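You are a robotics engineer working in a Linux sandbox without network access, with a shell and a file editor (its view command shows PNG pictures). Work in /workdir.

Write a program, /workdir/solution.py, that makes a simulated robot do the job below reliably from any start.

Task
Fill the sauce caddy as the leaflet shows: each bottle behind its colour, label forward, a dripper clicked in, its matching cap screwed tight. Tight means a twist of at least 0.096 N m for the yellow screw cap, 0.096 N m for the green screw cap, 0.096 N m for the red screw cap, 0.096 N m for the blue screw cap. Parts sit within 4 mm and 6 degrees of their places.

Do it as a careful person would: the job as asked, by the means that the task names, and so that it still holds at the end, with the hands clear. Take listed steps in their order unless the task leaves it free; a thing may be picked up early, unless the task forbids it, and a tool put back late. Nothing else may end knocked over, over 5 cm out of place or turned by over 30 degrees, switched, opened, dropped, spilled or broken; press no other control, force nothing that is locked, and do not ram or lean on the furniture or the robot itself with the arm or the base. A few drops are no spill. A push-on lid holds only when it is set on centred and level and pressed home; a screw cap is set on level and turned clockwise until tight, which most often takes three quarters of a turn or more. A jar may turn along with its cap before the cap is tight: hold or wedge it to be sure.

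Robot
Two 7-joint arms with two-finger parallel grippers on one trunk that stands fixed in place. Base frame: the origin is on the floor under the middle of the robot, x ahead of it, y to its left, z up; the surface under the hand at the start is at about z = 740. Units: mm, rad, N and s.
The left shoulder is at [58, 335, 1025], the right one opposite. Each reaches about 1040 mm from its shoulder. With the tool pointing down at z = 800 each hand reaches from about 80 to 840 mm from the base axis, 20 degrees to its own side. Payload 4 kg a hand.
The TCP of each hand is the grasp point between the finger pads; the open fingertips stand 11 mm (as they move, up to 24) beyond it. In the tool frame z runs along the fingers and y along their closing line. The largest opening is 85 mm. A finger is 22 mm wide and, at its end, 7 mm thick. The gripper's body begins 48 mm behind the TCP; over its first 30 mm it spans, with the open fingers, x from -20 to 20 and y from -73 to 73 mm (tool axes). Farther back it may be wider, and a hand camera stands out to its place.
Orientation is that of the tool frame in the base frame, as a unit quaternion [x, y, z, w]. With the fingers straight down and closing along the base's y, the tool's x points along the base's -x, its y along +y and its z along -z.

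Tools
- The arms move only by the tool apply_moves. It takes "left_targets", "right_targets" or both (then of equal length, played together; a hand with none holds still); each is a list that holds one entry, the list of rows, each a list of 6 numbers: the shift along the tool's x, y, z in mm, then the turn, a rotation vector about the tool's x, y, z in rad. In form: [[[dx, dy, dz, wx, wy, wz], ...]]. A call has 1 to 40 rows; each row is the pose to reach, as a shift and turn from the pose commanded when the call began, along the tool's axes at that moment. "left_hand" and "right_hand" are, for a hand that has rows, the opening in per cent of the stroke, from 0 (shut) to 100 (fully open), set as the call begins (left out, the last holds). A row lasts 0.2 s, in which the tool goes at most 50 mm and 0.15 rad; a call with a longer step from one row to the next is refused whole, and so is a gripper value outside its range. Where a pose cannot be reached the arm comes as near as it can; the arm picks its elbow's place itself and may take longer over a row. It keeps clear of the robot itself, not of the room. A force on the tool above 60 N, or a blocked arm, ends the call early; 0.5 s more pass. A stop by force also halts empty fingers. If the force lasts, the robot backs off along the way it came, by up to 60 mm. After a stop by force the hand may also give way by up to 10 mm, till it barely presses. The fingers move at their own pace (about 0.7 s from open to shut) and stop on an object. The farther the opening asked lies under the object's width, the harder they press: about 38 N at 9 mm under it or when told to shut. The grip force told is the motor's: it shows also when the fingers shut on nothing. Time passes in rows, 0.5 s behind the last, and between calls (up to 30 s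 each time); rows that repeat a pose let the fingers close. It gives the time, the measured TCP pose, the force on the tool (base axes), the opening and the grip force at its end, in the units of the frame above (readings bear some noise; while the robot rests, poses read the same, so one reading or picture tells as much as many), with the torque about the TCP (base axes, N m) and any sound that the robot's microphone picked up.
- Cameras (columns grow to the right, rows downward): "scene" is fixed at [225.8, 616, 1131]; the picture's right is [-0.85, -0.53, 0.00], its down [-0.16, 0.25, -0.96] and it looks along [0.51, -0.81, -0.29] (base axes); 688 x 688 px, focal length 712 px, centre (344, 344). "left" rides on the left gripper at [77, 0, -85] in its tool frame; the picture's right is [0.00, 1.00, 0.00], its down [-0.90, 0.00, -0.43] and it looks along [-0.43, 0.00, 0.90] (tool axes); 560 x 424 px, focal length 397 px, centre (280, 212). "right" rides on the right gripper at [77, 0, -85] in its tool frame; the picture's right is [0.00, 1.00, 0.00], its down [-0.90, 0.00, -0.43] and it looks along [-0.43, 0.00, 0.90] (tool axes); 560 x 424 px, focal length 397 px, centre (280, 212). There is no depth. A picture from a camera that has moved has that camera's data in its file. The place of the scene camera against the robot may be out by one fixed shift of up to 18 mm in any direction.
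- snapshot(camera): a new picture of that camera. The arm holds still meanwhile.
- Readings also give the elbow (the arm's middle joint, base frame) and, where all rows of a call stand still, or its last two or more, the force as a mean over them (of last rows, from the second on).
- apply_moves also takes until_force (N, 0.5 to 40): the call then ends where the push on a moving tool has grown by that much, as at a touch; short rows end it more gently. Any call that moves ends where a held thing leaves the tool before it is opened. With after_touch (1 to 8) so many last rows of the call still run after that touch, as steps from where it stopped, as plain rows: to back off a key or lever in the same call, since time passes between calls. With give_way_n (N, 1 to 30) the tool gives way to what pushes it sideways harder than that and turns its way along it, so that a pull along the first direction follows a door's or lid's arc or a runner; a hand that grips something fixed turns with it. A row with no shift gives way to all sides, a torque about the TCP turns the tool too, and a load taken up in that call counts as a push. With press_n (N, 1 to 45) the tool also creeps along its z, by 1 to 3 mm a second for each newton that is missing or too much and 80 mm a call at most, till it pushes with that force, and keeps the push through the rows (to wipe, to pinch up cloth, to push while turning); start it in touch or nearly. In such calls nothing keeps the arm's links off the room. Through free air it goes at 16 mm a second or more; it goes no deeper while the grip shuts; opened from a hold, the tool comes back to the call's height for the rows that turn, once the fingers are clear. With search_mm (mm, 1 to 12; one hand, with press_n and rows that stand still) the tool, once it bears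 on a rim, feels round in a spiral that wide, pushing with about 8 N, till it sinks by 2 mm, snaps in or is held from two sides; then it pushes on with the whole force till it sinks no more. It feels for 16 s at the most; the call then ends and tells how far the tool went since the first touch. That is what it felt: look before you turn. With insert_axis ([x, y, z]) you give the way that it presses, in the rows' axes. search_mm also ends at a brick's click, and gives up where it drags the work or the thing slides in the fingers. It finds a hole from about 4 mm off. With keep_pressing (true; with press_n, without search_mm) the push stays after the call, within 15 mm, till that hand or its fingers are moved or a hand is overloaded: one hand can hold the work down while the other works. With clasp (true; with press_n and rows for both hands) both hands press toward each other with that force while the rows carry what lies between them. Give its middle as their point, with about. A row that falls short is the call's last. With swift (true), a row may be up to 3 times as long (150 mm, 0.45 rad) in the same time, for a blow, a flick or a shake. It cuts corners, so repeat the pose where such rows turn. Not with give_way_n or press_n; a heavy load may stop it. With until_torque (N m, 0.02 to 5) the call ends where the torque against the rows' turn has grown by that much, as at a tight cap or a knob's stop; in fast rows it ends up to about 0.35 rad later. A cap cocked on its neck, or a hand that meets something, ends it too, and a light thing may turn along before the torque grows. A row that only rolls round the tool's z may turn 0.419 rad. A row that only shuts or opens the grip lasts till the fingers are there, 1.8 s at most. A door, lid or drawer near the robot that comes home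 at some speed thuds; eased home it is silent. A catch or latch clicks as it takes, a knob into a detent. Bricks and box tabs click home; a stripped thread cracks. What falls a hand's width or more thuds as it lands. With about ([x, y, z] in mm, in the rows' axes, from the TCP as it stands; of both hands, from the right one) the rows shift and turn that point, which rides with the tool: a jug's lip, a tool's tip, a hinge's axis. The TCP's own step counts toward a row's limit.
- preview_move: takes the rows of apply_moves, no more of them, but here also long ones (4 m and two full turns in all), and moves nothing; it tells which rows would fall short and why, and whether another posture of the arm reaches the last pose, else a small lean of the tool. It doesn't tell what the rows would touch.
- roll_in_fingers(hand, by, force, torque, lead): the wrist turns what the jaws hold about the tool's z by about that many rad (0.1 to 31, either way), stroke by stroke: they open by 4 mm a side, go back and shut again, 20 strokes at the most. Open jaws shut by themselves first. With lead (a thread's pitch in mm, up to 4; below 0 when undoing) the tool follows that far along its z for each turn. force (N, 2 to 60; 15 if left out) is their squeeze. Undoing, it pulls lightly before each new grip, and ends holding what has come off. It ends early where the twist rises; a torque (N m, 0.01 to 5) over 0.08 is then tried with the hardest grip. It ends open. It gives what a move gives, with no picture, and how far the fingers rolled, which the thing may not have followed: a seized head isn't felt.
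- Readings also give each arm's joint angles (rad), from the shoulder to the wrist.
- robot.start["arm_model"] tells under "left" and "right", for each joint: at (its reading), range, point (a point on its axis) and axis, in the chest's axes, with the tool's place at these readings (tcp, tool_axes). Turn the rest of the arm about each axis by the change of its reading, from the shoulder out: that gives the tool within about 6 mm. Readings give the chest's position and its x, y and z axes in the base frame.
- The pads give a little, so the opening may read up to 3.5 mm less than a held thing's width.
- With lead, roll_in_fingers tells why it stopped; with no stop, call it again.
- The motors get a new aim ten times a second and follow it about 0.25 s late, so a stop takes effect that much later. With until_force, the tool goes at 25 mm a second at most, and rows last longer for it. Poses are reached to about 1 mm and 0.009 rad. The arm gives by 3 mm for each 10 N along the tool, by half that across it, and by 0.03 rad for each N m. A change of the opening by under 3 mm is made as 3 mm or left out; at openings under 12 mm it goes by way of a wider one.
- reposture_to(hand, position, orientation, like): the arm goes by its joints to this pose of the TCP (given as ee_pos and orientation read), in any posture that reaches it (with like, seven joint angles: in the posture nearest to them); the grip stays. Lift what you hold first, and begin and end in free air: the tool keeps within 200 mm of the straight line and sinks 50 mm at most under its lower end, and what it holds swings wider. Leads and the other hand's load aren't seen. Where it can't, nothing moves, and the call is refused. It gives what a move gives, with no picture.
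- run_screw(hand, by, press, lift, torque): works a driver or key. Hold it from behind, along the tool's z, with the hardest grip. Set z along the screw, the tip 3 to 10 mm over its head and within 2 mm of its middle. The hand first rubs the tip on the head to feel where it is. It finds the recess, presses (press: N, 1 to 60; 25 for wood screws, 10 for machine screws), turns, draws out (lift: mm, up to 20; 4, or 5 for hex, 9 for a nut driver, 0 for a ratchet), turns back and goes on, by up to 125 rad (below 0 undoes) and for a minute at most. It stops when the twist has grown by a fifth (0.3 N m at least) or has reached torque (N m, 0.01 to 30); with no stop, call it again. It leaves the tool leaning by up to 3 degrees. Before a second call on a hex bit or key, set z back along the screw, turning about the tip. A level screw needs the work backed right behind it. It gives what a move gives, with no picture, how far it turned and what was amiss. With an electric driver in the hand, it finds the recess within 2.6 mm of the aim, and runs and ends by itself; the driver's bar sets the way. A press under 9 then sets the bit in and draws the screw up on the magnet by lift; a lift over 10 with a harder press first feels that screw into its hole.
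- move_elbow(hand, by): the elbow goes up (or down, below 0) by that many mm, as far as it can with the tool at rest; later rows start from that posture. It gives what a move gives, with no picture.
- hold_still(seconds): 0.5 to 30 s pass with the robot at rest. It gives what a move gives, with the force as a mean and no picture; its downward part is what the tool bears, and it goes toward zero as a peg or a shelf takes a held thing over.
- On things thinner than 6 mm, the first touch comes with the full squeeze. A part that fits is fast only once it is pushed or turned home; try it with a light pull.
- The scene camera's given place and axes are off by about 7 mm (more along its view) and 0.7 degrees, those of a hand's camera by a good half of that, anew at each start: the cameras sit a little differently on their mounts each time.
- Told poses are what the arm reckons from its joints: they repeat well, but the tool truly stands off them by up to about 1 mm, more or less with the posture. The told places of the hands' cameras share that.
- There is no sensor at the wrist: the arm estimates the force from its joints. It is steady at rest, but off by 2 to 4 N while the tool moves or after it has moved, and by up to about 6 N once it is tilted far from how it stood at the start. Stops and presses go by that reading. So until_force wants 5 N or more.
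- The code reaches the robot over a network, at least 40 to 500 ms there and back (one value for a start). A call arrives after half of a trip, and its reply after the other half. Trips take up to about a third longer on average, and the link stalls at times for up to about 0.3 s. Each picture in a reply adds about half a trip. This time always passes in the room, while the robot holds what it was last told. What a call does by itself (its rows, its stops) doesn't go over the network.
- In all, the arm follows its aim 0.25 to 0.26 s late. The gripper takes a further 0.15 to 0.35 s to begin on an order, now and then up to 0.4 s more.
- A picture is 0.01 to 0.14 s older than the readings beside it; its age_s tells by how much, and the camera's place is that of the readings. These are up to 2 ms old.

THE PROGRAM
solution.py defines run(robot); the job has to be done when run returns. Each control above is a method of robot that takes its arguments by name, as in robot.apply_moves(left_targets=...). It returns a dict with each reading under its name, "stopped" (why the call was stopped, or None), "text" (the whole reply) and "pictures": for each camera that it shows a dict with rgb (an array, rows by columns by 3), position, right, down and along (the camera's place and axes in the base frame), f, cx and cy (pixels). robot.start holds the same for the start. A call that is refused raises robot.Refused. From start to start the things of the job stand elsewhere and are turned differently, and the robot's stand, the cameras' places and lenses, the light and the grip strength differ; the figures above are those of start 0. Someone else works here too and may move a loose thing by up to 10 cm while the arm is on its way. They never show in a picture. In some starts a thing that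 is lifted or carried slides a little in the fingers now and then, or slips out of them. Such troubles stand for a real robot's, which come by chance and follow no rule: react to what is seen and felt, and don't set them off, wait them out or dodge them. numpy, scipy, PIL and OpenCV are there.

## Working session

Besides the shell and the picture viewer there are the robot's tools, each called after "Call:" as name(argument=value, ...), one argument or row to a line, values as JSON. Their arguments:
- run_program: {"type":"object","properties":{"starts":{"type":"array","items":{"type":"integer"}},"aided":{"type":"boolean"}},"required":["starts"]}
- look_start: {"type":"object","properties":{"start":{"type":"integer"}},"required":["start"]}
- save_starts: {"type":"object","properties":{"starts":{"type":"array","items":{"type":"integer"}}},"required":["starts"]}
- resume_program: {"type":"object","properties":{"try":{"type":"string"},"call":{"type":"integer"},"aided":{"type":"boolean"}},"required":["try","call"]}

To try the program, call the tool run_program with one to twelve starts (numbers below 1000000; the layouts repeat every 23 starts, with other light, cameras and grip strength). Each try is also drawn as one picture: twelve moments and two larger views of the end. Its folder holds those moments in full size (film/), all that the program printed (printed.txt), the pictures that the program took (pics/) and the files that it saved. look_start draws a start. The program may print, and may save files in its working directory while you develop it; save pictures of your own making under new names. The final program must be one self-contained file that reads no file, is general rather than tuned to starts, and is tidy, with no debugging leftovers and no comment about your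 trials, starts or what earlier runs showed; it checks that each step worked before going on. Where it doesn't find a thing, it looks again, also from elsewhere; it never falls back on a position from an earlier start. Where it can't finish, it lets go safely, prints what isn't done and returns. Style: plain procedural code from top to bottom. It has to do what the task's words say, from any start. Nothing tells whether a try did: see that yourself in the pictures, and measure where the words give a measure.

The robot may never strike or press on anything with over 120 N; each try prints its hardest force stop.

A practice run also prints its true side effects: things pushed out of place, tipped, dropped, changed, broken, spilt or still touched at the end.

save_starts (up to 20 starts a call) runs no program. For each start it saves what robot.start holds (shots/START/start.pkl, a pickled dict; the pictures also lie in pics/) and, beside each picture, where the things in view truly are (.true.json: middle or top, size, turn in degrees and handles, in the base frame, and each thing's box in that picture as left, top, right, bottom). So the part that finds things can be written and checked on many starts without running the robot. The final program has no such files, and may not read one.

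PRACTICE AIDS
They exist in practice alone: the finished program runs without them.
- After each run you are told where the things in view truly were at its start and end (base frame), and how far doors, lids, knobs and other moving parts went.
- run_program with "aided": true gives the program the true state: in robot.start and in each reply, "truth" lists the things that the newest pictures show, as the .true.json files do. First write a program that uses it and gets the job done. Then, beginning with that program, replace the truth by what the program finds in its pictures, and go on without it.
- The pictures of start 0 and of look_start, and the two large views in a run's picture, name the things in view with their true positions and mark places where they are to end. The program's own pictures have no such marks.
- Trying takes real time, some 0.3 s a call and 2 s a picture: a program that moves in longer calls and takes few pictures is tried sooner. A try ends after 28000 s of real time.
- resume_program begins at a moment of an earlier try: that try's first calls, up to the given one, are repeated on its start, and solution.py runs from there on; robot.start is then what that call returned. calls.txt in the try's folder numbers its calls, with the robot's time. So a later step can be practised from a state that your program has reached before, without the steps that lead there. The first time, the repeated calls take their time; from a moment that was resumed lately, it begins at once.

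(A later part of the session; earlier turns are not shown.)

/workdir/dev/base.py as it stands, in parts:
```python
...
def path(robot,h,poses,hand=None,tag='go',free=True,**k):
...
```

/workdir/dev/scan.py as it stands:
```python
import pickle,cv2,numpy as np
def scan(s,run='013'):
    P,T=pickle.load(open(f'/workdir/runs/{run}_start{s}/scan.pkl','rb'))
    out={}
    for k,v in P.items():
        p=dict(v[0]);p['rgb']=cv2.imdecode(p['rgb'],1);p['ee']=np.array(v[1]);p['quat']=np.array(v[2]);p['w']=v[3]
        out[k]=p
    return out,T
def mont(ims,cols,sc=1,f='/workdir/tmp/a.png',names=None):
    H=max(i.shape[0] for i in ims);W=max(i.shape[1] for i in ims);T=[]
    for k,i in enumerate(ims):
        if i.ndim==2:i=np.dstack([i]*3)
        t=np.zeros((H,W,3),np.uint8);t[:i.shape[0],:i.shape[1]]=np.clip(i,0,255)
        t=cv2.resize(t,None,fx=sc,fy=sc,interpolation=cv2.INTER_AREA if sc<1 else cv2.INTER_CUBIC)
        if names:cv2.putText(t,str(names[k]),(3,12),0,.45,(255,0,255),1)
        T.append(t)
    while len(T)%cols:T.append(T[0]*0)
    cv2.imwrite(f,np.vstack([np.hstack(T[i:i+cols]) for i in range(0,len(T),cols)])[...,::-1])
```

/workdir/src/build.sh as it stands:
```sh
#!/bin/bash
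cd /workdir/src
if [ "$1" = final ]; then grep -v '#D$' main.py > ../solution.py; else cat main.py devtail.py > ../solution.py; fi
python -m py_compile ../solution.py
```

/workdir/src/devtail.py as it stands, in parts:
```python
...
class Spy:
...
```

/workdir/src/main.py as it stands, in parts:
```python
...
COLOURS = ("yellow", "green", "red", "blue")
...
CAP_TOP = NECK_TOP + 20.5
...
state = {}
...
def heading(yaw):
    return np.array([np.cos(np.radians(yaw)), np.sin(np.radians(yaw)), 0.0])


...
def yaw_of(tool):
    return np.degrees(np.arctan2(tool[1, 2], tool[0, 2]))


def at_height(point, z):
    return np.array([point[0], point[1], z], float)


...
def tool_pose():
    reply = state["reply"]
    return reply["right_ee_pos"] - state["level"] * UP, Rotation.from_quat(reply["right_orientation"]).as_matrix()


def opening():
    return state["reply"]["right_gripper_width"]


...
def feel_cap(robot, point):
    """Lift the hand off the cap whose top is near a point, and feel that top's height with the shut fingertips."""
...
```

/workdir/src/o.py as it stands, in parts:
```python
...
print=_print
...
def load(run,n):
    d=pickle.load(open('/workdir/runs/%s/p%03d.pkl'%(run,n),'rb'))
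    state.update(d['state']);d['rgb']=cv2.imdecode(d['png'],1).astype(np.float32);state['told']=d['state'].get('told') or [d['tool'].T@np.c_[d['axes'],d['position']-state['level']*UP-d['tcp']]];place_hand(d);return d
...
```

```bash
cd /workdir; grep -H -i "calib\|mount" runs/025*/notes.txt | cut -c1-220; python - <<'E'
exec(open('/workdir/src/o.py').read())
L=[]
for d in sorted(glob.glob('runs/01[679]_start*')+glob.glob('runs/025*')):
    s=pickle.load(open(d+'/p012.pkl','rb'))['state'];L.append(round(s['level'],1))
print(sorted(L))
E
grep -h " into " runs/025_start113/notes.txt | cut -c1-120; echo; grep -h " into " runs/025_start104/notes.txt | cut -c1-120; sed -n '/^def calibrate/,/^def explore/p' src/main.py | grep "#D"
```

```text
runs/025_start104/notes.txt:33/8 calibrate 8 [-4.32  4.04 -7.42] [0.13 0.25 0.12] [757.01  39.4   37.7    0.88] 0.210 0.071
runs/025_start107/notes.txt:31/8 calibrate 9 [-1.89  3.53  5.11] [ 0.33  0.07 -0.12] [781.02  32.76  36.5   -5.48] 0.365 0.093
runs/025_start110/notes.txt:32/8 calibrate 9 [-0.97 -0.3   5.91] [-0.1  -0.25 -0.17] [790.2   20.83  36.96   3.87] 0.287 0.074
runs/025_start113/notes.txt:33/8 calibrate 9 [ 1.72 -1.72  0.01] [-0.1  -0.45 -0.06] [790.22  26.08  38.04  -3.8 ] 0.385 0.146
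runs/025_start119/notes.txt:33/8 calibrate 8 [1.96 1.2  4.31] [-0.11 -0.29  0.49] [796.41  31.06  36.78  10.58] 0.216 0.066
runs/025_start122/notes.txt:33/8 calibrate 9 [-4.11  3.05  4.03] [ 0.4   0.24 -0.31] [793.67  11.65  35.76  10.71] 0.413 0.058
[739.8, 739.9, 739.9, 739.9, 740.0, 740.1, 740.3, 740.3, 740.3, 740.3, 740.4, 740.4, 740.5, 740.5, 740.6, 740.6, 740.7, 740.7, 740.7, 740.7, 740.8, 740.8, 740.8, 740.8, 740.9, 740.9, 740.9, 741.0, 741.0, 741.1, 741.2, 741.5, 741.7, 742.0]
87/22 into bottle True [0.11 0.29 3.41] [793.6   60.9   89.76] (-3.700 -2.900 0.600)
116/29 into bottle True [-0.51  0.62  1.7 ] [789.    -7.7   88.96] (-4.900 -2.600 -0.600)
145/36 into bottle True [-0.12  0.55  1.45] [784.1  -76.    89.66] (-5.400 -3.400 0.200)
181/43 into bottle True [-0.36 -0.12  2.07] [797.8  128.5   89.36] (-5.900 -1.100 -0.700)
214/49 into dripper True [ 0.56 -0.34  1.05] [798.6  124.1  158.06] (-3.800 -3.100 1.200)
246/54 into dripper True [ 1.06 -0.21  0.96] [794.7   57.6  157.66] (-3.700 -3.400 0.200)
279/59 into dripper True [ 0.34 -0.26  0.87] [789.5  -10.3  157.16] (-5.000 -3.500 0.400)
312/64 into dripper True [-0.12  0.03  0.49] [784.1  -78.3  157.06] (-2.800 -3.700 1.100)
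348/69 into cap True [0.03 0.44 9.64] [800.5  124.6  165.96] (-3.300 -2.400 1.900)
351/69 into cap True [0.02 0.28 9.54] [800.2  124.1  165.86] (-1.900 -3.900 0.500)
354/69 into cap True [ 0.3  -0.05 10.64] [801.4  124.2  166.96] (-3.200 -3.500 0.100)
357/69 into cap True [ 0.17 -0.31  9.44] [800.   124.3  165.76] (-3.300 -4.800 -0.400)
360/69 into cap True [0.43 0.71 2.14] [801.1  124.   158.46] (-4.600 -1.900 0.800)
513/74 into cap True [ 0.4  -0.36  2.34] [796.2   55.2  158.56] (-2.500 -2.200 0.400)
644/79 into cap True [ 0.43 -0.26  7.29] [792.1  -11.8  164.16] (-3.300 -4.000 0.800)
647/79 into cap True [ 0.02 -0.01  0.39] [791.4  -11.9  157.26] (-3.400 -2.800 -0.400)
809/93 into cap True [-0.02 -0.15  1.48] [786.3  -80.5  157.16] (-3.200 -3.200 0.400)

87/22 into bottle True [-0.55  0.12  0.6 ] [757.8  73.6  87.7] (-1.200 0.200 -1.500)
116/29 into bottle True [ 0.32 -0.14  0.37] [758.9   5.4  87.4] (-1.200 2.200 -1.600)
150/36 into bottle True [ 0.14 -0.53  0.13] [756.8 141.   87. ] (-2.500 0.400 0.500)
180/43 into bottle True [ 0.07 -0.56 -0.14] [759.1 -63.1  87.1] (-1.000 1.800 -0.600)
213/49 into dripper True [-0.09  0.32 -0.14] [756.8 137.7 155.6] (-2.200 1.700 0.700)
244/54 into dripper True [ 0.31  0.27 -0.14] [757.4  71.6 156.4] (-1.100 0.500 0.100)
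275/59 into dripper True [0.55 0.78 0.23] [758.3   2.7 156. ] (-1.600 0.900 -0.300)
307/64 into dripper True [ 0.12 -0.37  0.13] [759.6 -66.2 156.5] (-1.400 1.700 -0.300)
343/69 into cap True [ 0.37 -0.56  8.47] [760.2 134.8 164.8] (-0.500 1.800 0.700)
346/69 into cap True [-0.67  0.41  1.07] [758.9 135.4 157.4] (0.600 1.900 -0.300)
484/74 into cap True [-0.26  0.71  0.83] [760.7  68.3 156.8] (1.100 0.700 0.600)
609/79 into cap True [0.51 0.18 0.81] [761.4  -0.6 157.3] (-0.100 1.700 1.600)
733/84 into cap True [0.   0.04 0.81] [762.5 -68.3 156.7] (-1.100 1.100 -0.800)
    note("calibrate", len(views), fit.x[:3], np.degrees(fit.x[3:6]), fit.x[6:], np.median(np.abs(fit.fun)), np.abs(fit.fun[:len(fingers[1])]).mean() / 4)  #D
```

Call:
run_program(
  starts=[200,201,202,203,204,205,206,207,208,209,210,211],
  aided=false,
)

```text
start 200: the program ran to its end; ended at 1438 s after 856 calls; force stops 0; side effects: none; picture: runs/026_start200/film.png
truly, at the start (base frame, mm): sauce caddy middle [789.0, 20.0, 758.0], turned -99.0 degrees; yellow-label bottle middle [761.0, -283.0, 798.0], turned -105.0 degrees; green-label bottle middle [650.0, -138.0, 798.0], turned -131.0 degrees; red-label bottle middle [718.0, -203.0, 798.0], turned -89.0 degrees; blue-label bottle middle [606.0, -255.0, 798.0], turned -93.0 degrees; white dripper middle [654.0, 140.0, 760.0], turned 7.0 degrees; yellow screw cap middle [575.0, 66.0, 757.0], turned 10.0 degrees; white dripper middle [660.0, 92.0, 760.0], turned 7.0 degrees; green screw cap middle [569.0, -66.0, 757.0], turned 17.0 degrees; white dripper middle [666.0, 45.0, 760.0], turned 7.0 degrees; red screw cap middle [581.0, 121.0, 757.0], turned 6.0 degrees; white dripper middle [672.0, -3.0, 760.0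], turned 7.0 degrees; blue screw cap middle [570.0, -7.0, 757.0], turned -16.0 degrees; dripper stand middle [663.0, 69.0, 748.0], turned -83.0 degrees
truly, at the end (base frame, mm): sauce caddy middle [789.0, 20.0, 758.0], turned -99.0 degrees; yellow-label bottle middle [812.0, 119.0, 808.0], turned -101.0 degrees; green-label bottle middle [802.0, 52.0, 808.0], turned -101.0 degrees; red-label bottle middle [792.0, -15.0, 808.0], turned -101.0 degrees; blue-label bottle middle [781.0, -82.0, 808.0], turned -101.0 degrees; white dripper middle [781.0, -82.0, 870.0], turned -11.0 degrees; yellow screw cap middle [812.0, 119.0, 869.0], turned 3.0 degrees; white dripper middle [812.0, 119.0, 870.0], turned -1.0 degrees; green screw cap middle [802.0, 52.0, 869.0], turned 30.0 degrees; white dripper middle [802.0, 52.0, 870.0], turned -2.0 degrees; red screw cap middle [792.0, -15.0, 869.0], turned 19.0 degrees; white dripper middle [792.0, -15.0, 870.0], turned -5.0 degrees; blue screw cap middle [781.0, -82.0, 869.0], turned 2.0 degrees; sauce caddy leaflet middle [1001.0, -103.0, 873.0], turned -86.0 degrees; dripper stand middle [663.0, 69.0, 748.0], turned -83.0 degrees
Done: four bottles are in their pockets, with drippers clicked in and caps tight.

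start 201: the program ran to its end; ended at 1473 s after 855 calls; force stops 0; side effects: none; picture: runs/026_start201/film.png
truly, at the start (base frame, mm): sauce caddy middle [802.0, 16.0, 758.0], turned -95.0 degrees; yellow-label bottle middle [735.0, -262.0, 798.0], turned -88.0 degrees; green-label bottle middle [561.0, -143.0, 798.0], turned -71.0 degrees; red-label bottle middle [757.0, -180.0, 798.0], turned -92.0 degrees; blue-label bottle middle [677.0, -177.0, 798.0], turned -132.0 degrees; white dripper middle [692.0, 40.0, 760.0], turned -5.0 degrees; yellow screw cap middle [564.0, 40.0, 757.0], turned -15.0 degrees; white dripper middle [688.0, -8.0, 760.0], turned -5.0 degrees; green screw cap middle [586.0, -73.0, 757.0], turned -8.0 degrees; white dripper middle [683.0, -56.0, 760.0], turned -5.0 degrees; red screw cap middle [658.0, 174.0, 757.0], turned -9.0 degrees; white dripper middle [679.0, -103.0, 760.0], turned -5.0 degrees; blue screw cap middle [553.0, -20.0, 757.0], turned 12.0 degrees
truly, at the end (base frame, mm): sauce caddy middle [802.0, 16.0, 758.0], turned -95.0 degrees; yellow-label bottle middle [819.0, 117.0, 808.0], turned -98.0 degrees; green-label bottle middle [813.0, 49.0, 808.0], turned -98.0 degrees; red-label bottle middle [806.0, -19.0, 808.0], turned -98.0 degrees; blue-label bottle middle [800.0, -86.0, 808.0], turned -98.0 degrees; white dripper middle [819.0, 117.0, 870.0], turned -3.0 degrees; yellow screw cap middle [819.0, 117.0, 869.0], turned -24.0 degrees; green screw cap middle [813.0, 49.0, 869.0], turned 8.0 degrees; red screw cap middle [806.0, -19.0, 869.0], turned 7.0 degrees; white dripper middle [800.0, -86.0, 870.0], turned -9.0 degrees; blue screw cap middle [800.0, -86.0, 869.0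], turned 33.0 degrees; dripper stand middle [685.0, -32.0, 748.0], turned -95.0 degrees; sauce caddy leaflet middle [995.0, -33.0, 873.0], turned -92.0 degrees
Done: four bottles are in their pockets, with drippers clicked in and caps tight.

start 202: the program ran to its end; ended at 1220 s after 879 calls; force stops 0; side effects: none; picture: runs/026_start202/film.png
truly, at the start (base frame, mm): sauce caddy middle [790.0, 21.0, 758.0], turned -86.0 degrees; yellow-label bottle middle [728.0, -277.0, 798.0], turned -55.0 degrees; green-label bottle middle [634.0, -207.0, 798.0], turned -113.0 degrees; red-label bottle middle [705.0, -210.0, 798.0], turned -88.0 degrees; blue-label bottle middle [606.0, -316.0, 798.0], turned -81.0 degrees; white dripper middle [682.0, 10.0, 760.0], turned -13.0 degrees; yellow screw cap middle [672.0, 103.0, 757.0], turned 35.0 degrees; white dripper middle [671.0, -36.0, 760.0], turned -13.0 degrees; green screw cap middle [590.0, -108.0, 757.0], turned 1.0 degrees; white dripper middle [660.0, -83.0, 760.0], turned -13.0 degrees; red screw cap middle [573.0, 58.0, 757.0], turned 21.0 degrees; white dripper middle [649.0, -130.0, 760.0], turned -13.0 degrees; blue screw cap middle [547.0, -35.0, 757.0], turned -19.0 degrees; dripper stand middle [665.0, -60.0, 748.0], turned -103.0 degrees
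truly, at the end (base frame, mm): sauce caddy middle [790.0, 21.0, 758.0], turned -86.0 degrees; yellow-label bottle middle [791.0, 123.0, 808.0], turned -88.0 degrees; green-label bottle middle [796.0, 55.0, 808.0], turned -89.0 degrees; red-label bottle middle [800.0, -13.0, 808.0], turned -88.0 degrees; blue-label bottle middle [804.0, -80.0, 808.0], turned -89.0 degrees; white dripper middle [791.0, 123.0, 870.0], turned -24.0 degrees; yellow screw cap middle [791.0, 123.0, 869.0], turned 65.0 degrees; white dripper middle [796.0, 55.0, 870.0], turned -14.0 degrees; green screw cap middle [796.0, 55.0, 869.0], turned 42.0 degrees; white dripper middle [800.0, -13.0, 870.0], turned -1.0 degrees; red screw cap middle [800.0, -13.0, 869.0], turned 51.0 degrees; blue screw cap middle [804.0, -80.0, 869.0], turned 17.0 degrees; sauce caddy leaflet middle [988.0, -79.0, 873.0], turned -86.0 degrees; dripper stand middle [665.0, -60.0, 748.0], turned -103.0 degrees
Done: four bottles are in their pockets, with drippers clicked in and caps tight.

start 203: the program ran to its end; ended at 1253 s after 886 calls; force stops 0; side effects: none; picture: runs/026_start203/film.png
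truly, at the start (base frame, mm): sauce caddy middle [772.0, 34.0, 758.0], turned -87.0 degrees; yellow-label bottle middle [743.0, -305.0, 798.0], turned -110.0 degrees; green-label bottle middle [615.0, -202.0, 798.0], turned -92.0 degrees; red-label bottle middle [758.0, -225.0, 798.0], turned -105.0 degrees; blue-label bottle middle [623.0, -297.0, 798.0], turned -87.0 degrees; white dripper middle [640.0, 124.0, 760.0], turned 4.0 degrees; yellow screw cap middle [583.0, 62.0, 757.0], turned 23.0 degrees; white dripper middle [644.0, 77.0, 760.0], turned 4.0 degrees; green screw cap middle [674.0, -110.0, 757.0], turned 20.0 degrees; white dripper middle [647.0, 29.0, 760.0], turned 4.0 degrees; red screw cap middle [575.0, 127.0, 757.0], turned 1.0 degrees; white dripper middle [651.0, -19.0, 760.0], turned 4.0 degrees; blue screw cap middle [580.0, 0.0, 757.0], turned 13.0 degrees; dripper stand middle [646.0, 53.0, 748.0], turned -86.0 degrees
truly, at the end (base frame, mm): sauce caddy middle [772.0, 34.0, 758.0], turned -87.0 degrees; yellow-label bottle middle [775.0, 136.0, 808.0], turned -90.0 degrees; green-label bottle middle [778.0, 68.0, 808.0], turned -90.0 degrees; red-label bottle middle [782.0, 0.0, 808.0], turned -89.0 degrees; blue-label bottle middle [785.0, -68.0, 808.0], turned -90.0 degrees; white dripper middle [775.0, 136.0, 870.0], turned 4.0 degrees; yellow screw cap middle [775.0, 136.0, 869.0], turned 78.0 degrees; white dripper middle [778.0, 68.0, 870.0], turned 0.0 degrees; green screw cap middle [778.0, 68.0, 869.0], turned 59.0 degrees; white dripper middle [785.0, -68.0, 870.0], turned 4.0 degrees; red screw cap middle [782.0, 0.0, 869.0], turned 25.0 degrees; white dripper middle [782.0, 0.0, 870.0], turned 3.0 degrees; blue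 screw cap middle [785.0, -68.0, 869.0], turned 45.0 degrees; sauce caddy leaflet middle [992.0, -140.0, 873.0], turned -96.0 degrees; dripper stand middle [646.0, 53.0, 748.0], turned -86.0 degrees
Trying again: the blue cap has slid in the fingers and may not be level
Done: four bottles are in their pockets, with drippers clicked in and caps tight.

start 204: the program ran to its end; ended at 1227 s after 831 calls; force stops 0; side effects: none; picture: runs/026_start204/film.png
truly, at the start (base frame, mm): sauce caddy middle [788.0, 11.0, 758.0], turned -93.0 degrees; yellow-label bottle middle [746.0, -276.0, 798.0], turned -80.0 degrees; green-label bottle middle [652.0, -191.0, 798.0], turned -84.0 degrees; red-label bottle middle [674.0, -118.0, 798.0], turned -58.0 degrees; blue-label bottle middle [567.0, -263.0, 798.0], turned -128.0 degrees; white dripper middle [681.0, 115.0, 760.0], turned -8.0 degrees; yellow screw cap middle [604.0, 56.0, 757.0], turned 7.0 degrees; white dripper middle [674.0, 68.0, 760.0], turned -8.0 degrees; green screw cap middle [583.0, -157.0, 757.0], turned -8.0 degrees; white dripper middle [667.0, 20.0, 760.0], turned -8.0 degrees; red screw cap middle [575.0, 160.0, 757.0], turned 21.0 degrees; white dripper middle [660.0, -27.0, 760.0], turned -8.0 degrees; blue screw cap middle [579.0, -102.0, 757.0], turned 6.0 degrees; dripper stand middle [670.0, 44.0, 748.0], turned -98.0 degrees
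truly, at the end (base frame, mm): sauce caddy middle [788.0, 11.0, 758.0], turned -93.0 degrees; yellow-label bottle middle [803.0, 112.0, 808.0], turned -96.0 degrees; green-label bottle middle [798.0, 44.0, 808.0], turned -96.0 degrees; red-label bottle middle [794.0, -23.0, 808.0], turned -96.0 degrees; blue-label bottle middle [790.0, -91.0, 808.0], turned -96.0 degrees; white dripper middle [803.0, 112.0, 870.0], turned -22.0 degrees; yellow screw cap middle [803.0, 112.0, 869.0], turned 31.0 degrees; white dripper middle [798.0, 44.0, 870.0], turned -22.0 degrees; green screw cap middle [798.0, 44.0, 869.0], turned -11.0 degrees; white dripper middle [790.0, -91.0, 870.0], turned -15.0 degrees; red screw cap middle [794.0, -23.0, 869.0], turned 38.0 degrees; white dripper middle [794.0, -23.0, 870.0], turned -16.0 degrees; blue screw cap middle [790.0, -91.0, 869.0], turned 40.0 degrees; sauce caddy leaflet middle [1003.0, -58.0, 873.0], turned -86.0 degrees; dripper stand middle [670.0, 44.0, 748.0], turned -98.0 degrees
Done: four bottles are in their pockets, with drippers clicked in and caps tight.

start 205: the program ran to its end; ended at 1497 s after 847 calls; force stops 0; side effects: none; picture: runs/026_start205/film.png
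truly, at the start (base frame, mm): sauce caddy middle [788.0, 27.0, 758.0], turned -94.0 degrees; yellow-label bottle middle [776.0, -262.0, 798.0], turned -113.0 degrees; green-label bottle middle [613.0, -203.0, 798.0], turned -82.0 degrees; red-label bottle middle [645.0, -113.0, 798.0], turned -104.0 degrees; blue-label bottle middle [701.0, -259.0, 798.0], turned -101.0 degrees; white dripper middle [657.0, 99.0, 760.0], turned 3.0 degrees; yellow screw cap middle [543.0, 65.0, 757.0], turned -1.0 degrees; white dripper middle [660.0, 51.0, 760.0], turned 3.0 degrees; green screw cap middle [576.0, -143.0, 757.0], turned -8.0 degrees; white dripper middle [662.0, 3.0, 760.0], turned 3.0 degrees; red screw cap middle [617.0, 162.0, 757.0], turned 39.0 degrees; white dripper middle [664.0, -45.0, 760.0], turned 3.0 degrees; blue screw cap middle [568.0, -70.0, 757.0], turned -36.0 degrees; dripper stand middle [661.0, 27.0, 748.0], turned -87.0 degrees
truly, at the end (base frame, mm): sauce caddy middle [788.0, 27.0, 758.0], turned -94.0 degrees; yellow-label bottle middle [803.0, 129.0, 808.0], turned -96.0 degrees; green-label bottle middle [798.0, 61.0, 808.0], turned -96.0 degrees; red-label bottle middle [794.0, -7.0, 808.0], turned -96.0 degrees; blue-label bottle middle [790.0, -75.0, 808.0], turned -96.0 degrees; white dripper middle [803.0, 129.0, 870.0], turned 1.0 degrees; yellow screw cap middle [803.0, 129.0, 869.0], turned 16.0 degrees; white dripper middle [798.0, 61.0, 870.0], turned -6.0 degrees; green screw cap middle [798.0, 61.0, 869.0], turned 23.0 degrees; white dripper middle [794.0, -7.0, 870.0], turned -4.0 degrees; red screw cap middle [794.0, -7.0, 869.0], turned 56.0 degrees; white dripper middle [790.0, -75.0, 870.0], turned -4.0 degrees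; blue screw cap middle [790.0, -75.0, 869.0], turned -9.0 degrees; sauce caddy leaflet middle [975.0, -34.0, 873.0], turned -87.0 degrees; dripper stand middle [661.0, 27.0, 748.0], turned -87.0 degrees
Done: four bottles are in their pockets, with drippers clicked in and caps tight.

start 206: the program ran to its end; ended at 1718 s after 920 calls; force stops 0; side effects: none; picture: runs/026_start206/film.png
truly, at the start (base frame, mm): sauce caddy middle [795.0, 21.0, 758.0], turned -82.0 degrees; yellow-label bottle middle [715.0, -320.0, 798.0], turned -115.0 degrees; green-label bottle middle [579.0, -175.0, 798.0], turned -60.0 degrees; red-label bottle middle [730.0, -211.0, 798.0], turned -54.0 degrees; blue-label bottle middle [583.0, -259.0, 798.0], turned -98.0 degrees; white dripper middle [634.0, 58.0, 760.0], turned 11.0 degrees; yellow screw cap middle [551.0, 47.0, 757.0], turned -11.0 degrees; white dripper middle [643.0, 11.0, 760.0], turned 11.0 degrees; green screw cap middle [650.0, -172.0, 757.0], turned -16.0 degrees; white dripper middle [652.0, -36.0, 760.0], turned 11.0 degrees; red screw cap middle [579.0, 173.0, 757.0], turned -11.0 degrees; white dripper middle [662.0, -83.0, 760.0], turned 11.0 degrees; blue screw cap middle [551.0, -6.0, 757.0], turned -3.0 degrees; dripper stand middle [648.0, -12.0, 748.0], turned -79.0 degrees
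truly, at the end (base frame, mm): sauce caddy middle [795.0, 20.0, 758.0], turned -82.0 degrees; yellow-label bottle middle [790.0, 123.0, 808.0], turned -85.0 degrees; green-label bottle middle [799.0, 55.0, 808.0], turned -85.0 degrees; red-label bottle middle [808.0, -12.0, 808.0], turned -85.0 degrees; blue-label bottle middle [817.0, -80.0, 808.0], turned -85.0 degrees; white dripper middle [790.0, 123.0, 870.0], turned 12.0 degrees; yellow screw cap middle [790.0, 123.0, 869.0], turned -21.0 degrees; white dripper middle [799.0, 55.0, 870.0], turned 13.0 degrees; green screw cap middle [799.0, 55.0, 869.0], turned 31.0 degrees; white dripper middle [808.0, -12.0, 870.0], turned 15.0 degrees; red screw cap middle [808.0, -12.0, 869.0], turned 19.0 degrees; blue screw cap middle [817.0, -80.0, 869.0], turned 33.0 degrees; sauce caddy leaflet middle [993.0, -47.0, 873.0], turned -90.0 degrees; dripper stand middle [648.0, -12.0, 748.0], turned -79.0 degrees
Trying again: the cap is not between the fingers
Trying again: the arm fell short of its aim
Done: four bottles are in their pockets, with drippers clicked in and caps tight.

start 207: the program ran to its end; ended at 1335 s after 909 calls; force stops 0; side effects: none; picture: runs/026_start207/film.png
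truly, at the start (base frame, mm): sauce caddy middle [804.0, 36.0, 758.0], turned -92.0 degrees; yellow-label bottle middle [731.0, -277.0, 798.0], turned -76.0 degrees; green-label bottle middle [642.0, -189.0, 798.0], turned -106.0 degrees; red-label bottle middle [758.0, -201.0, 798.0], turned -66.0 degrees; blue-label bottle middle [663.0, -316.0, 798.0], turned -108.0 degrees; white dripper middle [640.0, 30.0, 760.0], turned 17.0 degrees; yellow screw cap middle [572.0, 40.0, 757.0], turned 6.0 degrees; white dripper middle [654.0, -16.0, 760.0], turned 17.0 degrees; green screw cap middle [564.0, -133.0, 757.0], turned 11.0 degrees; white dripper middle [668.0, -62.0, 760.0], turned 17.0 degrees; red screw cap middle [565.0, 122.0, 757.0], turned 18.0 degrees; white dripper middle [682.0, -108.0, 760.0], turned 17.0 degrees; blue screw cap middle [694.0, 126.0, 757.0], turned -4.0 degrees; dripper stand middle [661.0, -39.0, 748.0], turned -73.0 degrees
truly, at the end (base frame, mm): sauce caddy middle [804.0, 37.0, 758.0], turned -92.0 degrees; yellow-label bottle middle [816.0, 138.0, 808.0], turned -94.0 degrees; green-label bottle middle [813.0, 70.0, 808.0], turned -95.0 degrees; red-label bottle middle [811.0, 2.0, 808.0], turned -95.0 degrees; blue-label bottle middle [808.0, -66.0, 808.0], turned -95.0 degrees; white dripper middle [816.0, 138.0, 870.0], turned 16.0 degrees; yellow screw cap middle [816.0, 138.0, 869.0], turned 31.0 degrees; white dripper middle [813.0, 70.0, 870.0], turned 15.0 degrees; green screw cap middle [813.0, 70.0, 869.0], turned 45.0 degrees; white dripper middle [811.0, 2.0, 870.0], turned 16.0 degrees; red screw cap middle [811.0, 2.0, 869.0], turned 37.0 degrees; blue screw cap middle [808.0, -66.0, 869.0], turned 19.0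 degrees; sauce caddy leaflet middle [1011.0, -87.0, 873.0], turned -90.0 degrees; dripper stand middle [661.0, -39.0, 748.0], turned -73.0 degrees
Trying again: the arm fell short of its aim
Done: four bottles are in their pockets, with drippers clicked in and caps tight.

start 208: the program ran to its end; ended at 1280 s after 843 calls; force stops 0; side effects: none; picture: runs/026_start208/film.png
truly, at the start (base frame, mm): sauce caddy middle [762.0, 15.0, 758.0], turned -94.0 degrees; yellow-label bottle middle [775.0, -286.0, 798.0], turned -104.0 degrees; green-label bottle middle [573.0, -182.0, 798.0], turned -91.0 degrees; red-label bottle middle [687.0, -174.0, 798.0], turned -100.0 degrees; blue-label bottle middle [674.0, -330.0, 798.0], turned -88.0 degrees; white dripper middle [637.0, 143.0, 760.0], turned -1.0 degrees; yellow screw cap middle [575.0, 70.0, 757.0], turned 19.0 degrees; white dripper middle [637.0, 95.0, 760.0], turned -1.0 degrees; green screw cap middle [565.0, -91.0, 757.0], turned 31.0 degrees; white dripper middle [636.0, 47.0, 760.0], turned -1.0 degrees; red screw cap middle [566.0, 176.0, 757.0], turned 10.0 degrees; white dripper middle [635.0, -1.0, 760.0], turned -1.0 degrees; blue screw cap middle [637.0, -115.0, 757.0], turned 6.0 degrees; dripper stand middle [636.0, 71.0, 748.0], turned -91.0 degrees; blue napkin middle [745.0, 530.0, 740.0], its own corners [[561.0, 719.0, 741.0], [559.0, 356.0, 741.0], [920.0, 347.0, 741.0], [922.0, 711.0, 741.0]], 100% lying open
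truly, at the end (base frame, mm): sauce caddy middle [762.0, 15.0, 758.0], turned -94.0 degrees; yellow-label bottle middle [778.0, 117.0, 808.0], turned -97.0 degrees; green-label bottle middle [773.0, 49.0, 808.0], turned -96.0 degrees; red-label bottle middle [768.0, -19.0, 808.0], turned -97.0 degrees; blue-label bottle middle [763.0, -87.0, 808.0], turned -97.0 degrees; white dripper middle [778.0, 117.0, 870.0], turned -2.0 degrees; yellow screw cap middle [778.0, 117.0, 869.0], turned 40.0 degrees; white dripper middle [763.0, -87.0, 870.0], turned -13.0 degrees; green screw cap middle [773.0, 49.0, 869.0], turned 58.0 degrees; white dripper middle [773.0, 49.0, 870.0], turned -8.0 degrees; red screw cap middle [768.0, -19.0, 869.0], turned 27.0 degrees; white dripper middle [768.0, -19.0, 870.0], turned -7.0 degrees; blue screw cap middle [763.0, -87.0, 869.0], turned 38.0 degrees; sauce caddy leaflet middle [950.0, -106.0, 873.0], turned -88.0 degrees; dripper stand middle [636.0, 71.0, 748.0], turned -91.0 degrees
Done: four bottles are in their pockets, with drippers clicked in and caps tight.

start 209: the program ran to its end; ended at 1220 s after 835 calls; force stops 0; side effects: none; picture: runs/026_start209/film.png
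truly, at the start (base frame, mm): sauce caddy middle [782.0, 1.0, 758.0], turned -93.0 degrees; yellow-label bottle middle [736.0, -321.0, 798.0], turned -120.0 degrees; green-label bottle middle [571.0, -146.0, 798.0], turned -106.0 degrees; red-label bottle middle [697.0, -201.0, 798.0], turned -54.0 degrees; blue-label bottle middle [608.0, -220.0, 798.0], turned -103.0 degrees; white dripper middle [649.0, 151.0, 760.0], turned 12.0 degrees; yellow screw cap middle [582.0, 43.0, 757.0], turned -21.0 degrees; white dripper middle [659.0, 104.0, 760.0], turned 12.0 degrees; green screw cap middle [659.0, -85.0, 757.0], turned -22.0 degrees; white dripper middle [669.0, 57.0, 760.0], turned 12.0 degrees; red screw cap middle [583.0, 152.0, 757.0], turned 28.0 degrees; white dripper middle [679.0, 10.0, 760.0], turned 12.0 degrees; blue screw cap middle [555.0, -26.0, 757.0], turned 14.0 degrees; dripper stand middle [664.0, 80.0, 748.0], turned -78.0 degrees
truly, at the end (base frame, mm): sauce caddy middle [782.0, 1.0, 758.0], turned -93.0 degrees; yellow-label bottle middle [796.0, 103.0, 808.0], turned -95.0 degrees; green-label bottle middle [792.0, 35.0, 808.0], turned -96.0 degrees; red-label bottle middle [788.0, -33.0, 808.0], turned -96.0 degrees; blue-label bottle middle [784.0, -101.0, 808.0], turned -96.0 degrees; white dripper middle [784.0, -101.0, 870.0], turned -6.0 degrees; yellow screw cap middle [796.0, 103.0, 869.0], turned -2.0 degrees; white dripper middle [788.0, -33.0, 870.0], turned 0.0 degrees; green screw cap middle [792.0, 35.0, 869.0], turned 13.0 degrees; white dripper middle [796.0, 103.0, 870.0], turned 5.0 degrees; red screw cap middle [788.0, -33.0, 869.0], turned 46.0 degrees; white dripper middle [792.0, 35.0, 870.0], turned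 5.0 degrees; blue screw cap middle [784.0, -101.0, 869.0], turned 42.0 degrees; sauce caddy leaflet middle [990.0, -148.0, 873.0], turned -91.0 degrees; dripper stand middle [664.0, 80.0, 748.0], turned -78.0 degrees
Done: four bottles are in their pockets, with drippers clicked in and caps tight.

start 210: the program ran to its end; ended at 1264 s after 881 calls; force stops 0; side effects: none; picture: runs/026_start210/film.png
truly, at the start (base frame, mm): sauce caddy middle [772.0, 29.0, 758.0], turned -94.0 degrees; yellow-label bottle middle [762.0, -267.0, 798.0], turned -73.0 degrees; green-label bottle middle [628.0, -156.0, 798.0], turned -59.0 degrees; red-label bottle middle [709.0, -184.0, 798.0], turned -109.0 degrees; blue-label bottle middle [609.0, -315.0, 798.0], turned -129.0 degrees; white dripper middle [637.0, 163.0, 760.0], turned 2.0 degrees; yellow screw cap middle [635.0, -41.0, 757.0], turned -12.0 degrees; white dripper middle [639.0, 115.0, 760.0], turned 2.0 degrees; green screw cap middle [635.0, -94.0, 757.0], turned 15.0 degrees; white dripper middle [641.0, 67.0, 760.0], turned 2.0 degrees; red screw cap middle [582.0, 172.0, 757.0], turned -20.0 degrees; white dripper middle [644.0, 19.0, 760.0], turned 2.0 degrees; blue screw cap middle [559.0, -46.0, 757.0], turned -7.0 degrees; dripper stand middle [640.0, 91.0, 748.0], turned -88.0 degrees
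truly, at the end (base frame, mm): sauce caddy middle [773.0, 29.0, 758.0], turned -94.0 degrees; yellow-label bottle middle [787.0, 130.0, 808.0], turned -96.0 degrees; green-label bottle middle [783.0, 63.0, 808.0], turned -96.0 degrees; red-label bottle middle [778.0, -5.0, 808.0], turned -96.0 degrees; blue-label bottle middle [774.0, -73.0, 808.0], turned -96.0 degrees; white dripper middle [774.0, -73.0, 870.0], turned -10.0 degrees; yellow screw cap middle [787.0, 130.0, 869.0], turned -33.0 degrees; white dripper middle [787.0, 130.0, 870.0], turned 2.0 degrees; green screw cap middle [783.0, 63.0, 869.0], turned 49.0 degrees; white dripper middle [783.0, 63.0, 870.0], turned -9.0 degrees; red screw cap middle [778.0, -5.0, 869.0], turned -2.0 degrees; white dripper middle [778.0, -5.0, 870.0], turned -5.0 degrees; blue screw cap middle [774.0, -73.0, 869.0], turned 20.0 degrees; sauce caddy leaflet middle [993.0, -92.0, 873.0], turned -93.0 degrees; dripper stand middle [640.0, 91.0, 748.0], turned -88.0 degrees
Trying again: the arm fell short of its aim
Done: four bottles are in their pockets, with drippers clicked in and caps tight.

start 211: the program ran to its end; ended at 1370 s after 848 calls; force stops 0; side effects: none; picture: runs/026_start211/film.png
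truly, at the start (base frame, mm): sauce caddy middle [796.0, 31.0, 758.0], turned -79.0 degrees; yellow-label bottle middle [779.0, -280.0, 798.0], turned -66.0 degrees; green-label bottle middle [652.0, -128.0, 798.0], turned -102.0 degrees; red-label bottle middle [695.0, -225.0, 798.0], turned -86.0 degrees; blue-label bottle middle [586.0, -301.0, 798.0], turned -116.0 degrees; white dripper middle [665.0, 100.0, 760.0], turned -4.0 degrees; yellow screw cap middle [544.0, 73.0, 757.0], turned -1.0 degrees; white dripper middle [661.0, 52.0, 760.0], turned -4.0 degrees; green screw cap middle [574.0, -151.0, 757.0], turned 14.0 degrees; white dripper middle [658.0, 4.0, 760.0], turned -4.0 degrees; red screw cap middle [646.0, 181.0, 757.0], turned -8.0 degrees; white dripper middle [655.0, -44.0, 760.0], turned -4.0 degrees; blue screw cap middle [549.0, -1.0, 757.0], turned -23.0 degrees; dripper stand middle [660.0, 28.0, 748.0], turned -94.0 degrees
truly, at the end (base frame, mm): sauce caddy middle [796.0, 31.0, 758.0], turned -80.0 degrees; yellow-label bottle middle [786.0, 133.0, 808.0], turned -82.0 degrees; green-label bottle middle [798.0, 66.0, 808.0], turned -81.0 degrees; red-label bottle middle [810.0, -1.0, 808.0], turned -82.0 degrees; blue-label bottle middle [822.0, -68.0, 808.0], turned -82.0 degrees; white dripper middle [786.0, 133.0, 870.0], turned 5.0 degrees; yellow screw cap middle [786.0, 133.0, 869.0], turned 46.0 degrees; white dripper middle [798.0, 66.0, 870.0], turned -1.0 degrees; green screw cap middle [798.0, 66.0, 869.0], turned 63.0 degrees; white dripper middle [810.0, -1.0, 870.0], turned 4.0 degrees; red screw cap middle [810.0, -1.0, 869.0], turned 24.0 degrees; white dripper middle [822.0, -68.0, 870.0], turned 3.0 degrees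; blue screw cap middle [822.0, -68.0, 869.0], turned 14.0 degrees; sauce caddy leaflet middle [1004.0, -66.0, 873.0], turned -86.0 degrees; dripper stand middle [660.0, 28.0, 748.0], turned -94.0 degrees
Done: four bottles are in their pockets, with drippers clicked in and caps tight.
```

```bash
cd /workdir; diff <(grep -v '#D$' src/main.py) solution.py && echo same; cp solution.py src/solution_v6_final.py; python - <<'E'
import glob,json,os
for s in (206,207,210):
    d='runs/026_start%d'%s
    fs=sorted(glob.glob(d+'/pics/*_right.json'),key=lambda f:int(os.path.basename(f).split('_')[0]))[1:]
    calls=[l.split() for l in open(d+'/calls.txt')];snaps=[c for c in calls if c[3]=='snapshot']
    P=[json.load(open(f))['position'] for f in fs]
    print(s,len(P),len(snaps))
    for i,p in enumerate(P):
        if i>12 and p[2]>1095 and p[1]<-230 and p[0]<660 and P[i+1][2]>1095:
            for k in range(i-4,i+1):print('   ',snaps[k][0],snaps[k][1],P[k])
            n=int(snaps[i][0]);print('   ',' '.join('%s:%s%s'%(c[0],c[1],'' if c[3]=='apply_moves' else c[3][0:6]) for c in calls[n-22:n]))
            print('    next',[(snaps[k][0],[round(x) for x in P[k]]) for k in range(i+6,min(i+9,len(P)))])
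E
```

```text
same
206 105 105
    368 639.0 [785.8, 116.5, 1033.0]
    478 863.0 [799.0, 59.9, 1041.3]
    485 873.9 [654.5, -170.4, 985.5]
    490 881.7 [644.6, -174.8, 894.6]
    494 888.6 [618.8, -262.6, 1131.6]
    473:855.6 474:857.5 475:859.3 476:861.1move_e 477:862.5 478:863.0snapsh 479:864.8 480:866.4 481:868.0 482:869.8 483:871.4 484:873.4 485:873.9snapsh 486:875.5 487:878.3 488:879.8 489:881.2 490:881.7snapsh 491:884.3 492:886.5 493:888.1 494:888.6snapsh
    next [('514', [798, 60, 1050]), ('521', [586, -148, 995]), ('526', [576, -153, 894])]
    521 933.4 [585.5, -147.8, 994.6]
    526 941.0 [575.5, -152.9, 894.5]
    528 944.8 [576.9, -153.5, 894.5]
    536 959.8 [796.3, 49.9, 1032.1]
    637 1168.3 [634.8, -247.5, 1116.3]
    616:1128.0 617:1130.2 618:1132.2 619:1134.5 620:1136.1 621:1138.4 622:1140.7move_e 623:1142.6 624:1144.8 625:1146.8 626:1149.0 627:1150.7 628:1152.5 629:1154.4 630:1157.0 631:1158.9 632:1160.3 633:1162.1 634:1164.2 635:1166.0 636:1167.8 637:1168.3snapsh
    next [('657', [798, 60, 1062]), ('678', [808, -7, 1041]), ('684', [582, 176, 986])]
207 92 92
    495 685.9 [560.0, -134.5, 983.9]
    500 691.5 [557.5, -132.0, 893.5]
    502 692.9 [557.5, -132.0, 893.5]
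    512 707.7 [807.8, 66.9, 1031.4]
    624 887.3 [610.3, -265.5, 1129.6]
    603:855.2 604:856.8 605:858.6 606:859.8 607:861.7 608:863.5move_e 609:865.2 610:867.3 611:868.9 612:870.7 613:871.9 614:873.3 615:874.8 616:877.1 617:878.6 618:879.6 619:881.6 620:883.0 621:884.4 622:885.8 623:887.2 624:887.3snapsh
    next [('643', [811, 68, 1053]), ('663', [808, 0, 1041]), ('669', [562, 120, 986])]
210 92 92
    328 417.9 [636.2, -44.5, 985.7]
    333 423.5 [630.6, -45.8, 894.3]
    335 425.6 [630.6, -45.8, 894.4]
    343 438.4 [781.9, 124.5, 1032.0]
    472 633.1 [614.5, -267.6, 1130.6]
    451:603.6 452:605.0 453:606.6 454:607.8 455:609.5 456:611.0move_e 457:612.5 458:614.4 459:615.9 460:617.5 461:618.6 462:620.2 463:621.7 464:623.9 465:624.9 466:625.9 467:627.4 468:628.8 469:630.2 470:631.6 471:633.0 472:633.1snapsh
    next [('492', [788, 126, 1056]), ('512', [785, 58, 1041]), ('518', [636, -99, 987])]
```

```bash
cd /workdir; python - <<'E'
s=open('/workdir/src/main.py').read()+open('/workdir/src/devtail.py').read()
s+='''
def run(robot):
    state.update(reply=robot.start, level=741.0, mount=np.zeros(6), eye=np.array([77.0, 0, -85]), told=[],
                 failures=0, held=None, topped=True, clicked=False, bottles={}, caps={}, drippers=[],
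                 stage=dict.fromkeys(COLOURS, "loose"), wood=np.zeros(3))
    robot=Spy(robot);state["aim"]=tool_pose()
    tcp,tool=tool_pose();print(tcp,opening(),yaw_of(tool))
    point=at_height(tcp+6*heading(yaw_of(tool)),CAP_TOP)
    for k in range(14):
        try:print(k,feel_cap(robot,point))
        except RuntimeError as e:print(k,e,state["aim"][0],tool_pose()[0],state["reply"]["text"][-400:])
'''
open('/workdir/solution.py','w').write(s)
E
```

```text
(no output)
```

Call:
resume_program(
  try="026_start207",
  call=613,
  aided=false,
)

```text
start 207: the program ran to its end; ended at 960 s after 56 calls; force stops 0; side effects: none; picture: runs/027_start207/film.png
truly, at the start (base frame, mm): sauce caddy middle [804.0, 36.0, 758.0], turned -92.0 degrees; yellow-label bottle middle [731.0, -277.0, 798.0], turned -76.0 degrees; green-label bottle middle [642.0, -189.0, 798.0], turned -106.0 degrees; red-label bottle middle [758.0, -201.0, 798.0], turned -66.0 degrees; blue-label bottle middle [663.0, -316.0, 798.0], turned -108.0 degrees; white dripper middle [640.0, 30.0, 760.0], turned 17.0 degrees; yellow screw cap middle [572.0, 40.0, 757.0], turned 6.0 degrees; white dripper middle [654.0, -16.0, 760.0], turned 17.0 degrees; green screw cap middle [564.0, -133.0, 757.0], turned 11.0 degrees; white dripper middle [668.0, -62.0, 760.0], turned 17.0 degrees; red screw cap middle [565.0, 122.0, 757.0], turned 18.0 degrees; white dripper middle [682.0, -108.0, 760.0], turned 17.0 degrees; blue screw cap middle [694.0, 126.0, 757.0], turned -4.0 degrees; dripper stand middle [661.0, -39.0, 748.0], turned -73.0 degrees
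truly, at the end (base frame, mm): sauce caddy middle [804.0, 37.0, 758.0], turned -92.0 degrees; yellow-label bottle middle [816.0, 138.0, 808.0], turned -94.0 degrees; green-label bottle middle [813.0, 70.0, 808.0], turned -94.0 degrees; red-label bottle middle [810.0, 2.0, 808.0], turned -92.0 degrees; blue-label bottle middle [808.0, -66.0, 808.0], turned -91.0 degrees; white dripper middle [816.0, 138.0, 870.0], turned 16.0 degrees; yellow screw cap middle [816.0, 138.0, 869.0], turned 31.0 degrees; white dripper middle [813.0, 70.0, 870.0], turned 15.0 degrees; green screw cap middle [813.0, 70.0, 869.0], turned 45.0 degrees; white dripper middle [810.0, 2.0, 870.0], turned 18.0 degrees; red screw cap middle [565.0, 122.0, 757.0], turned 18.0 degrees; white dripper middle [808.0, -66.0, 870.0], turned 19.0 degrees; blue screw cap middle [694.0, 126.0, 757.0], turned -4.0 degrees; dripper stand middle [661.0, -39.0, 748.0], turned -73.0 degrees; sauce caddy leaflet middle [1011.0, -87.0, 873.0], turned -90.0 degrees
[806.2  73.1 147.9] 38.1 -10.004641699199103
0 142.1362006985671
1 142.16744604244673
2 141.77228618824466
3 141.89059113945956
4 141.9674460424468
5 141.98637794432875
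6 142.02034603225758
7 142.10335959096454
8 142.06631388804794
9 141.97553017846587
10 142.00335959096464
11 142.03805138642588
12 141.87604972624544
13 141.72506485619581
```

```bash
cd /workdir; src/build.sh final; cmp solution.py src/solution_v6_final.py && echo restored; d=$(ls -d runs/027*); sed 's/ J\[.*\] E\[[^]]*\]//' $d/moves.txt | cut -c1-330 | head -24
```

```text
restored
1 apply t873.3 [806.0, 73.1, 925.3] F[1.8, -0.2, -1.7] T[-0.05, 0.19, 0.13] w38.1 0.1  
2 apply t874.9 [805.2, 73.2, 924.9] F[2.0, -1.4, 0.1] T[0.02, 0.34, 0.16] w0.0 29.9  
3 apply t877.2 [804.7, 73.0, 908.3] F[1.2, 0.1, 3.0] T[-0.18, 0.24, -0.03] w0.0 26.8  
4 apply t878.7 [804.8, 73.3, 920.0] F[1.6, 0.1, 0.6] T[-0.09, 0.18, -0.11] w41.9 0.1  
5 apply t879.7 [804.2, 73.4, 924.3] F[-0.1, 0.1, -0.4] T[-0.03, 0.01, 0.04] w41.9 0.1  
6 apply t881.4 [804.6, 72.6, 924.7] F[-0.6, -0.2, 0.1] T[-0.08, 0.06, 0.04] w0.0 27.0  
7 apply t883.6 [804.7, 73.3, 908.4] F[1.1, 0.8, 3.5] T[-0.18, 0.24, -0.02] w0.0 26.7  
8 apply t884.6 [805.0, 72.6, 919.3] F[1.7, 0.4, 1.0] T[-0.09, 0.3, 0.04] w41.9 0.0  
9 apply t885.6 [805.0, 72.8, 925.4] F[2.8, -1.4, 0.3] T[0.13, 0.36, 0.14] w41.9 0.0  
10 apply t887.2 [804.7, 72.9, 925.2] F[2.7, -0.8, -0.1] T[0.05, 0.35, 0.02] w0.0 25.8  
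11 apply t889.5 [804.3, 72.8, 908.0] F[0.7, -0.9, 4.8] T[0.09, 0.37, 0.15] w0.0 27.1  
12 apply t891.0 [804.6, 73.4, 920.3] F[1.5, 0.4, 1.0] T[-0.03, 0.38, 0.07] w41.9 0.2  
13 apply t892.0 [804.8, 73.2, 924.5] F[1.7, -0.3, 1.2] T[0.13, 0.47, 0.05] w41.9 0.0  
14 apply t893.8 [803.7, 74.4, 923.9] F[1.5, -0.5, 1.0] T[0.18, 0.45, 0.06] w0.0 29.3  
15 apply t896.1 [804.1, 73.6, 908.1] F[0.5, -0.8, 4.5] T[0.02, 0.05, 0.09] w0.0 27.2  
16 apply t897.1 [803.7, 73.8, 918.6] F[2.3, 1.2, -1.2] T[-0.24, 0.19, -0.15] w41.9 0.1  
17 apply t898.1 [804.5, 73.4, 925.1] F[0.5, 0.8, -2.1] T[-0.19, -0.04, -0.05] w41.9 0.0  
18 apply t900.0 [804.4, 73.7, 925.3] F[0.5, 0.8, -2.1] T[-0.18, -0.04, -0.04] w0.0 30.3  
19 apply t902.2 [804.1, 73.5, 908.2] F[0.5, -0.8, 2.9] T[-0.05, 0.11, 0.1] w0.0 26.1  
20 apply t903.7 [803.7, 73.6, 919.7] F[1.9, -0.9, 0.0] T[0.07, 0.26, 0.06] w41.9 0.1  
21 apply t904.8 [804.2, 73.6, 924.6] F[0.7, -0.1, 0.9] T[0.04, 0.29, 0.01] w41.9 0.1  
22 apply t906.4 [804.1, 73.8, 924.8] F[0.8, 0.1, 0.9] T[0.02, 0.3, -0.01] w0.0 28.6  
23 apply t908.6 [804.3, 73.6, 908.2] F[2.4, -0.7, 3.0] T[0.1, 0.28, 0.1] w0.0 27.0  
24 apply t910.1 [804.7, 73.2, 919.9] F[2.8, 0.8, -0.9] T[-0.21, 0.38, -0.05] w41.9 0.0  
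```

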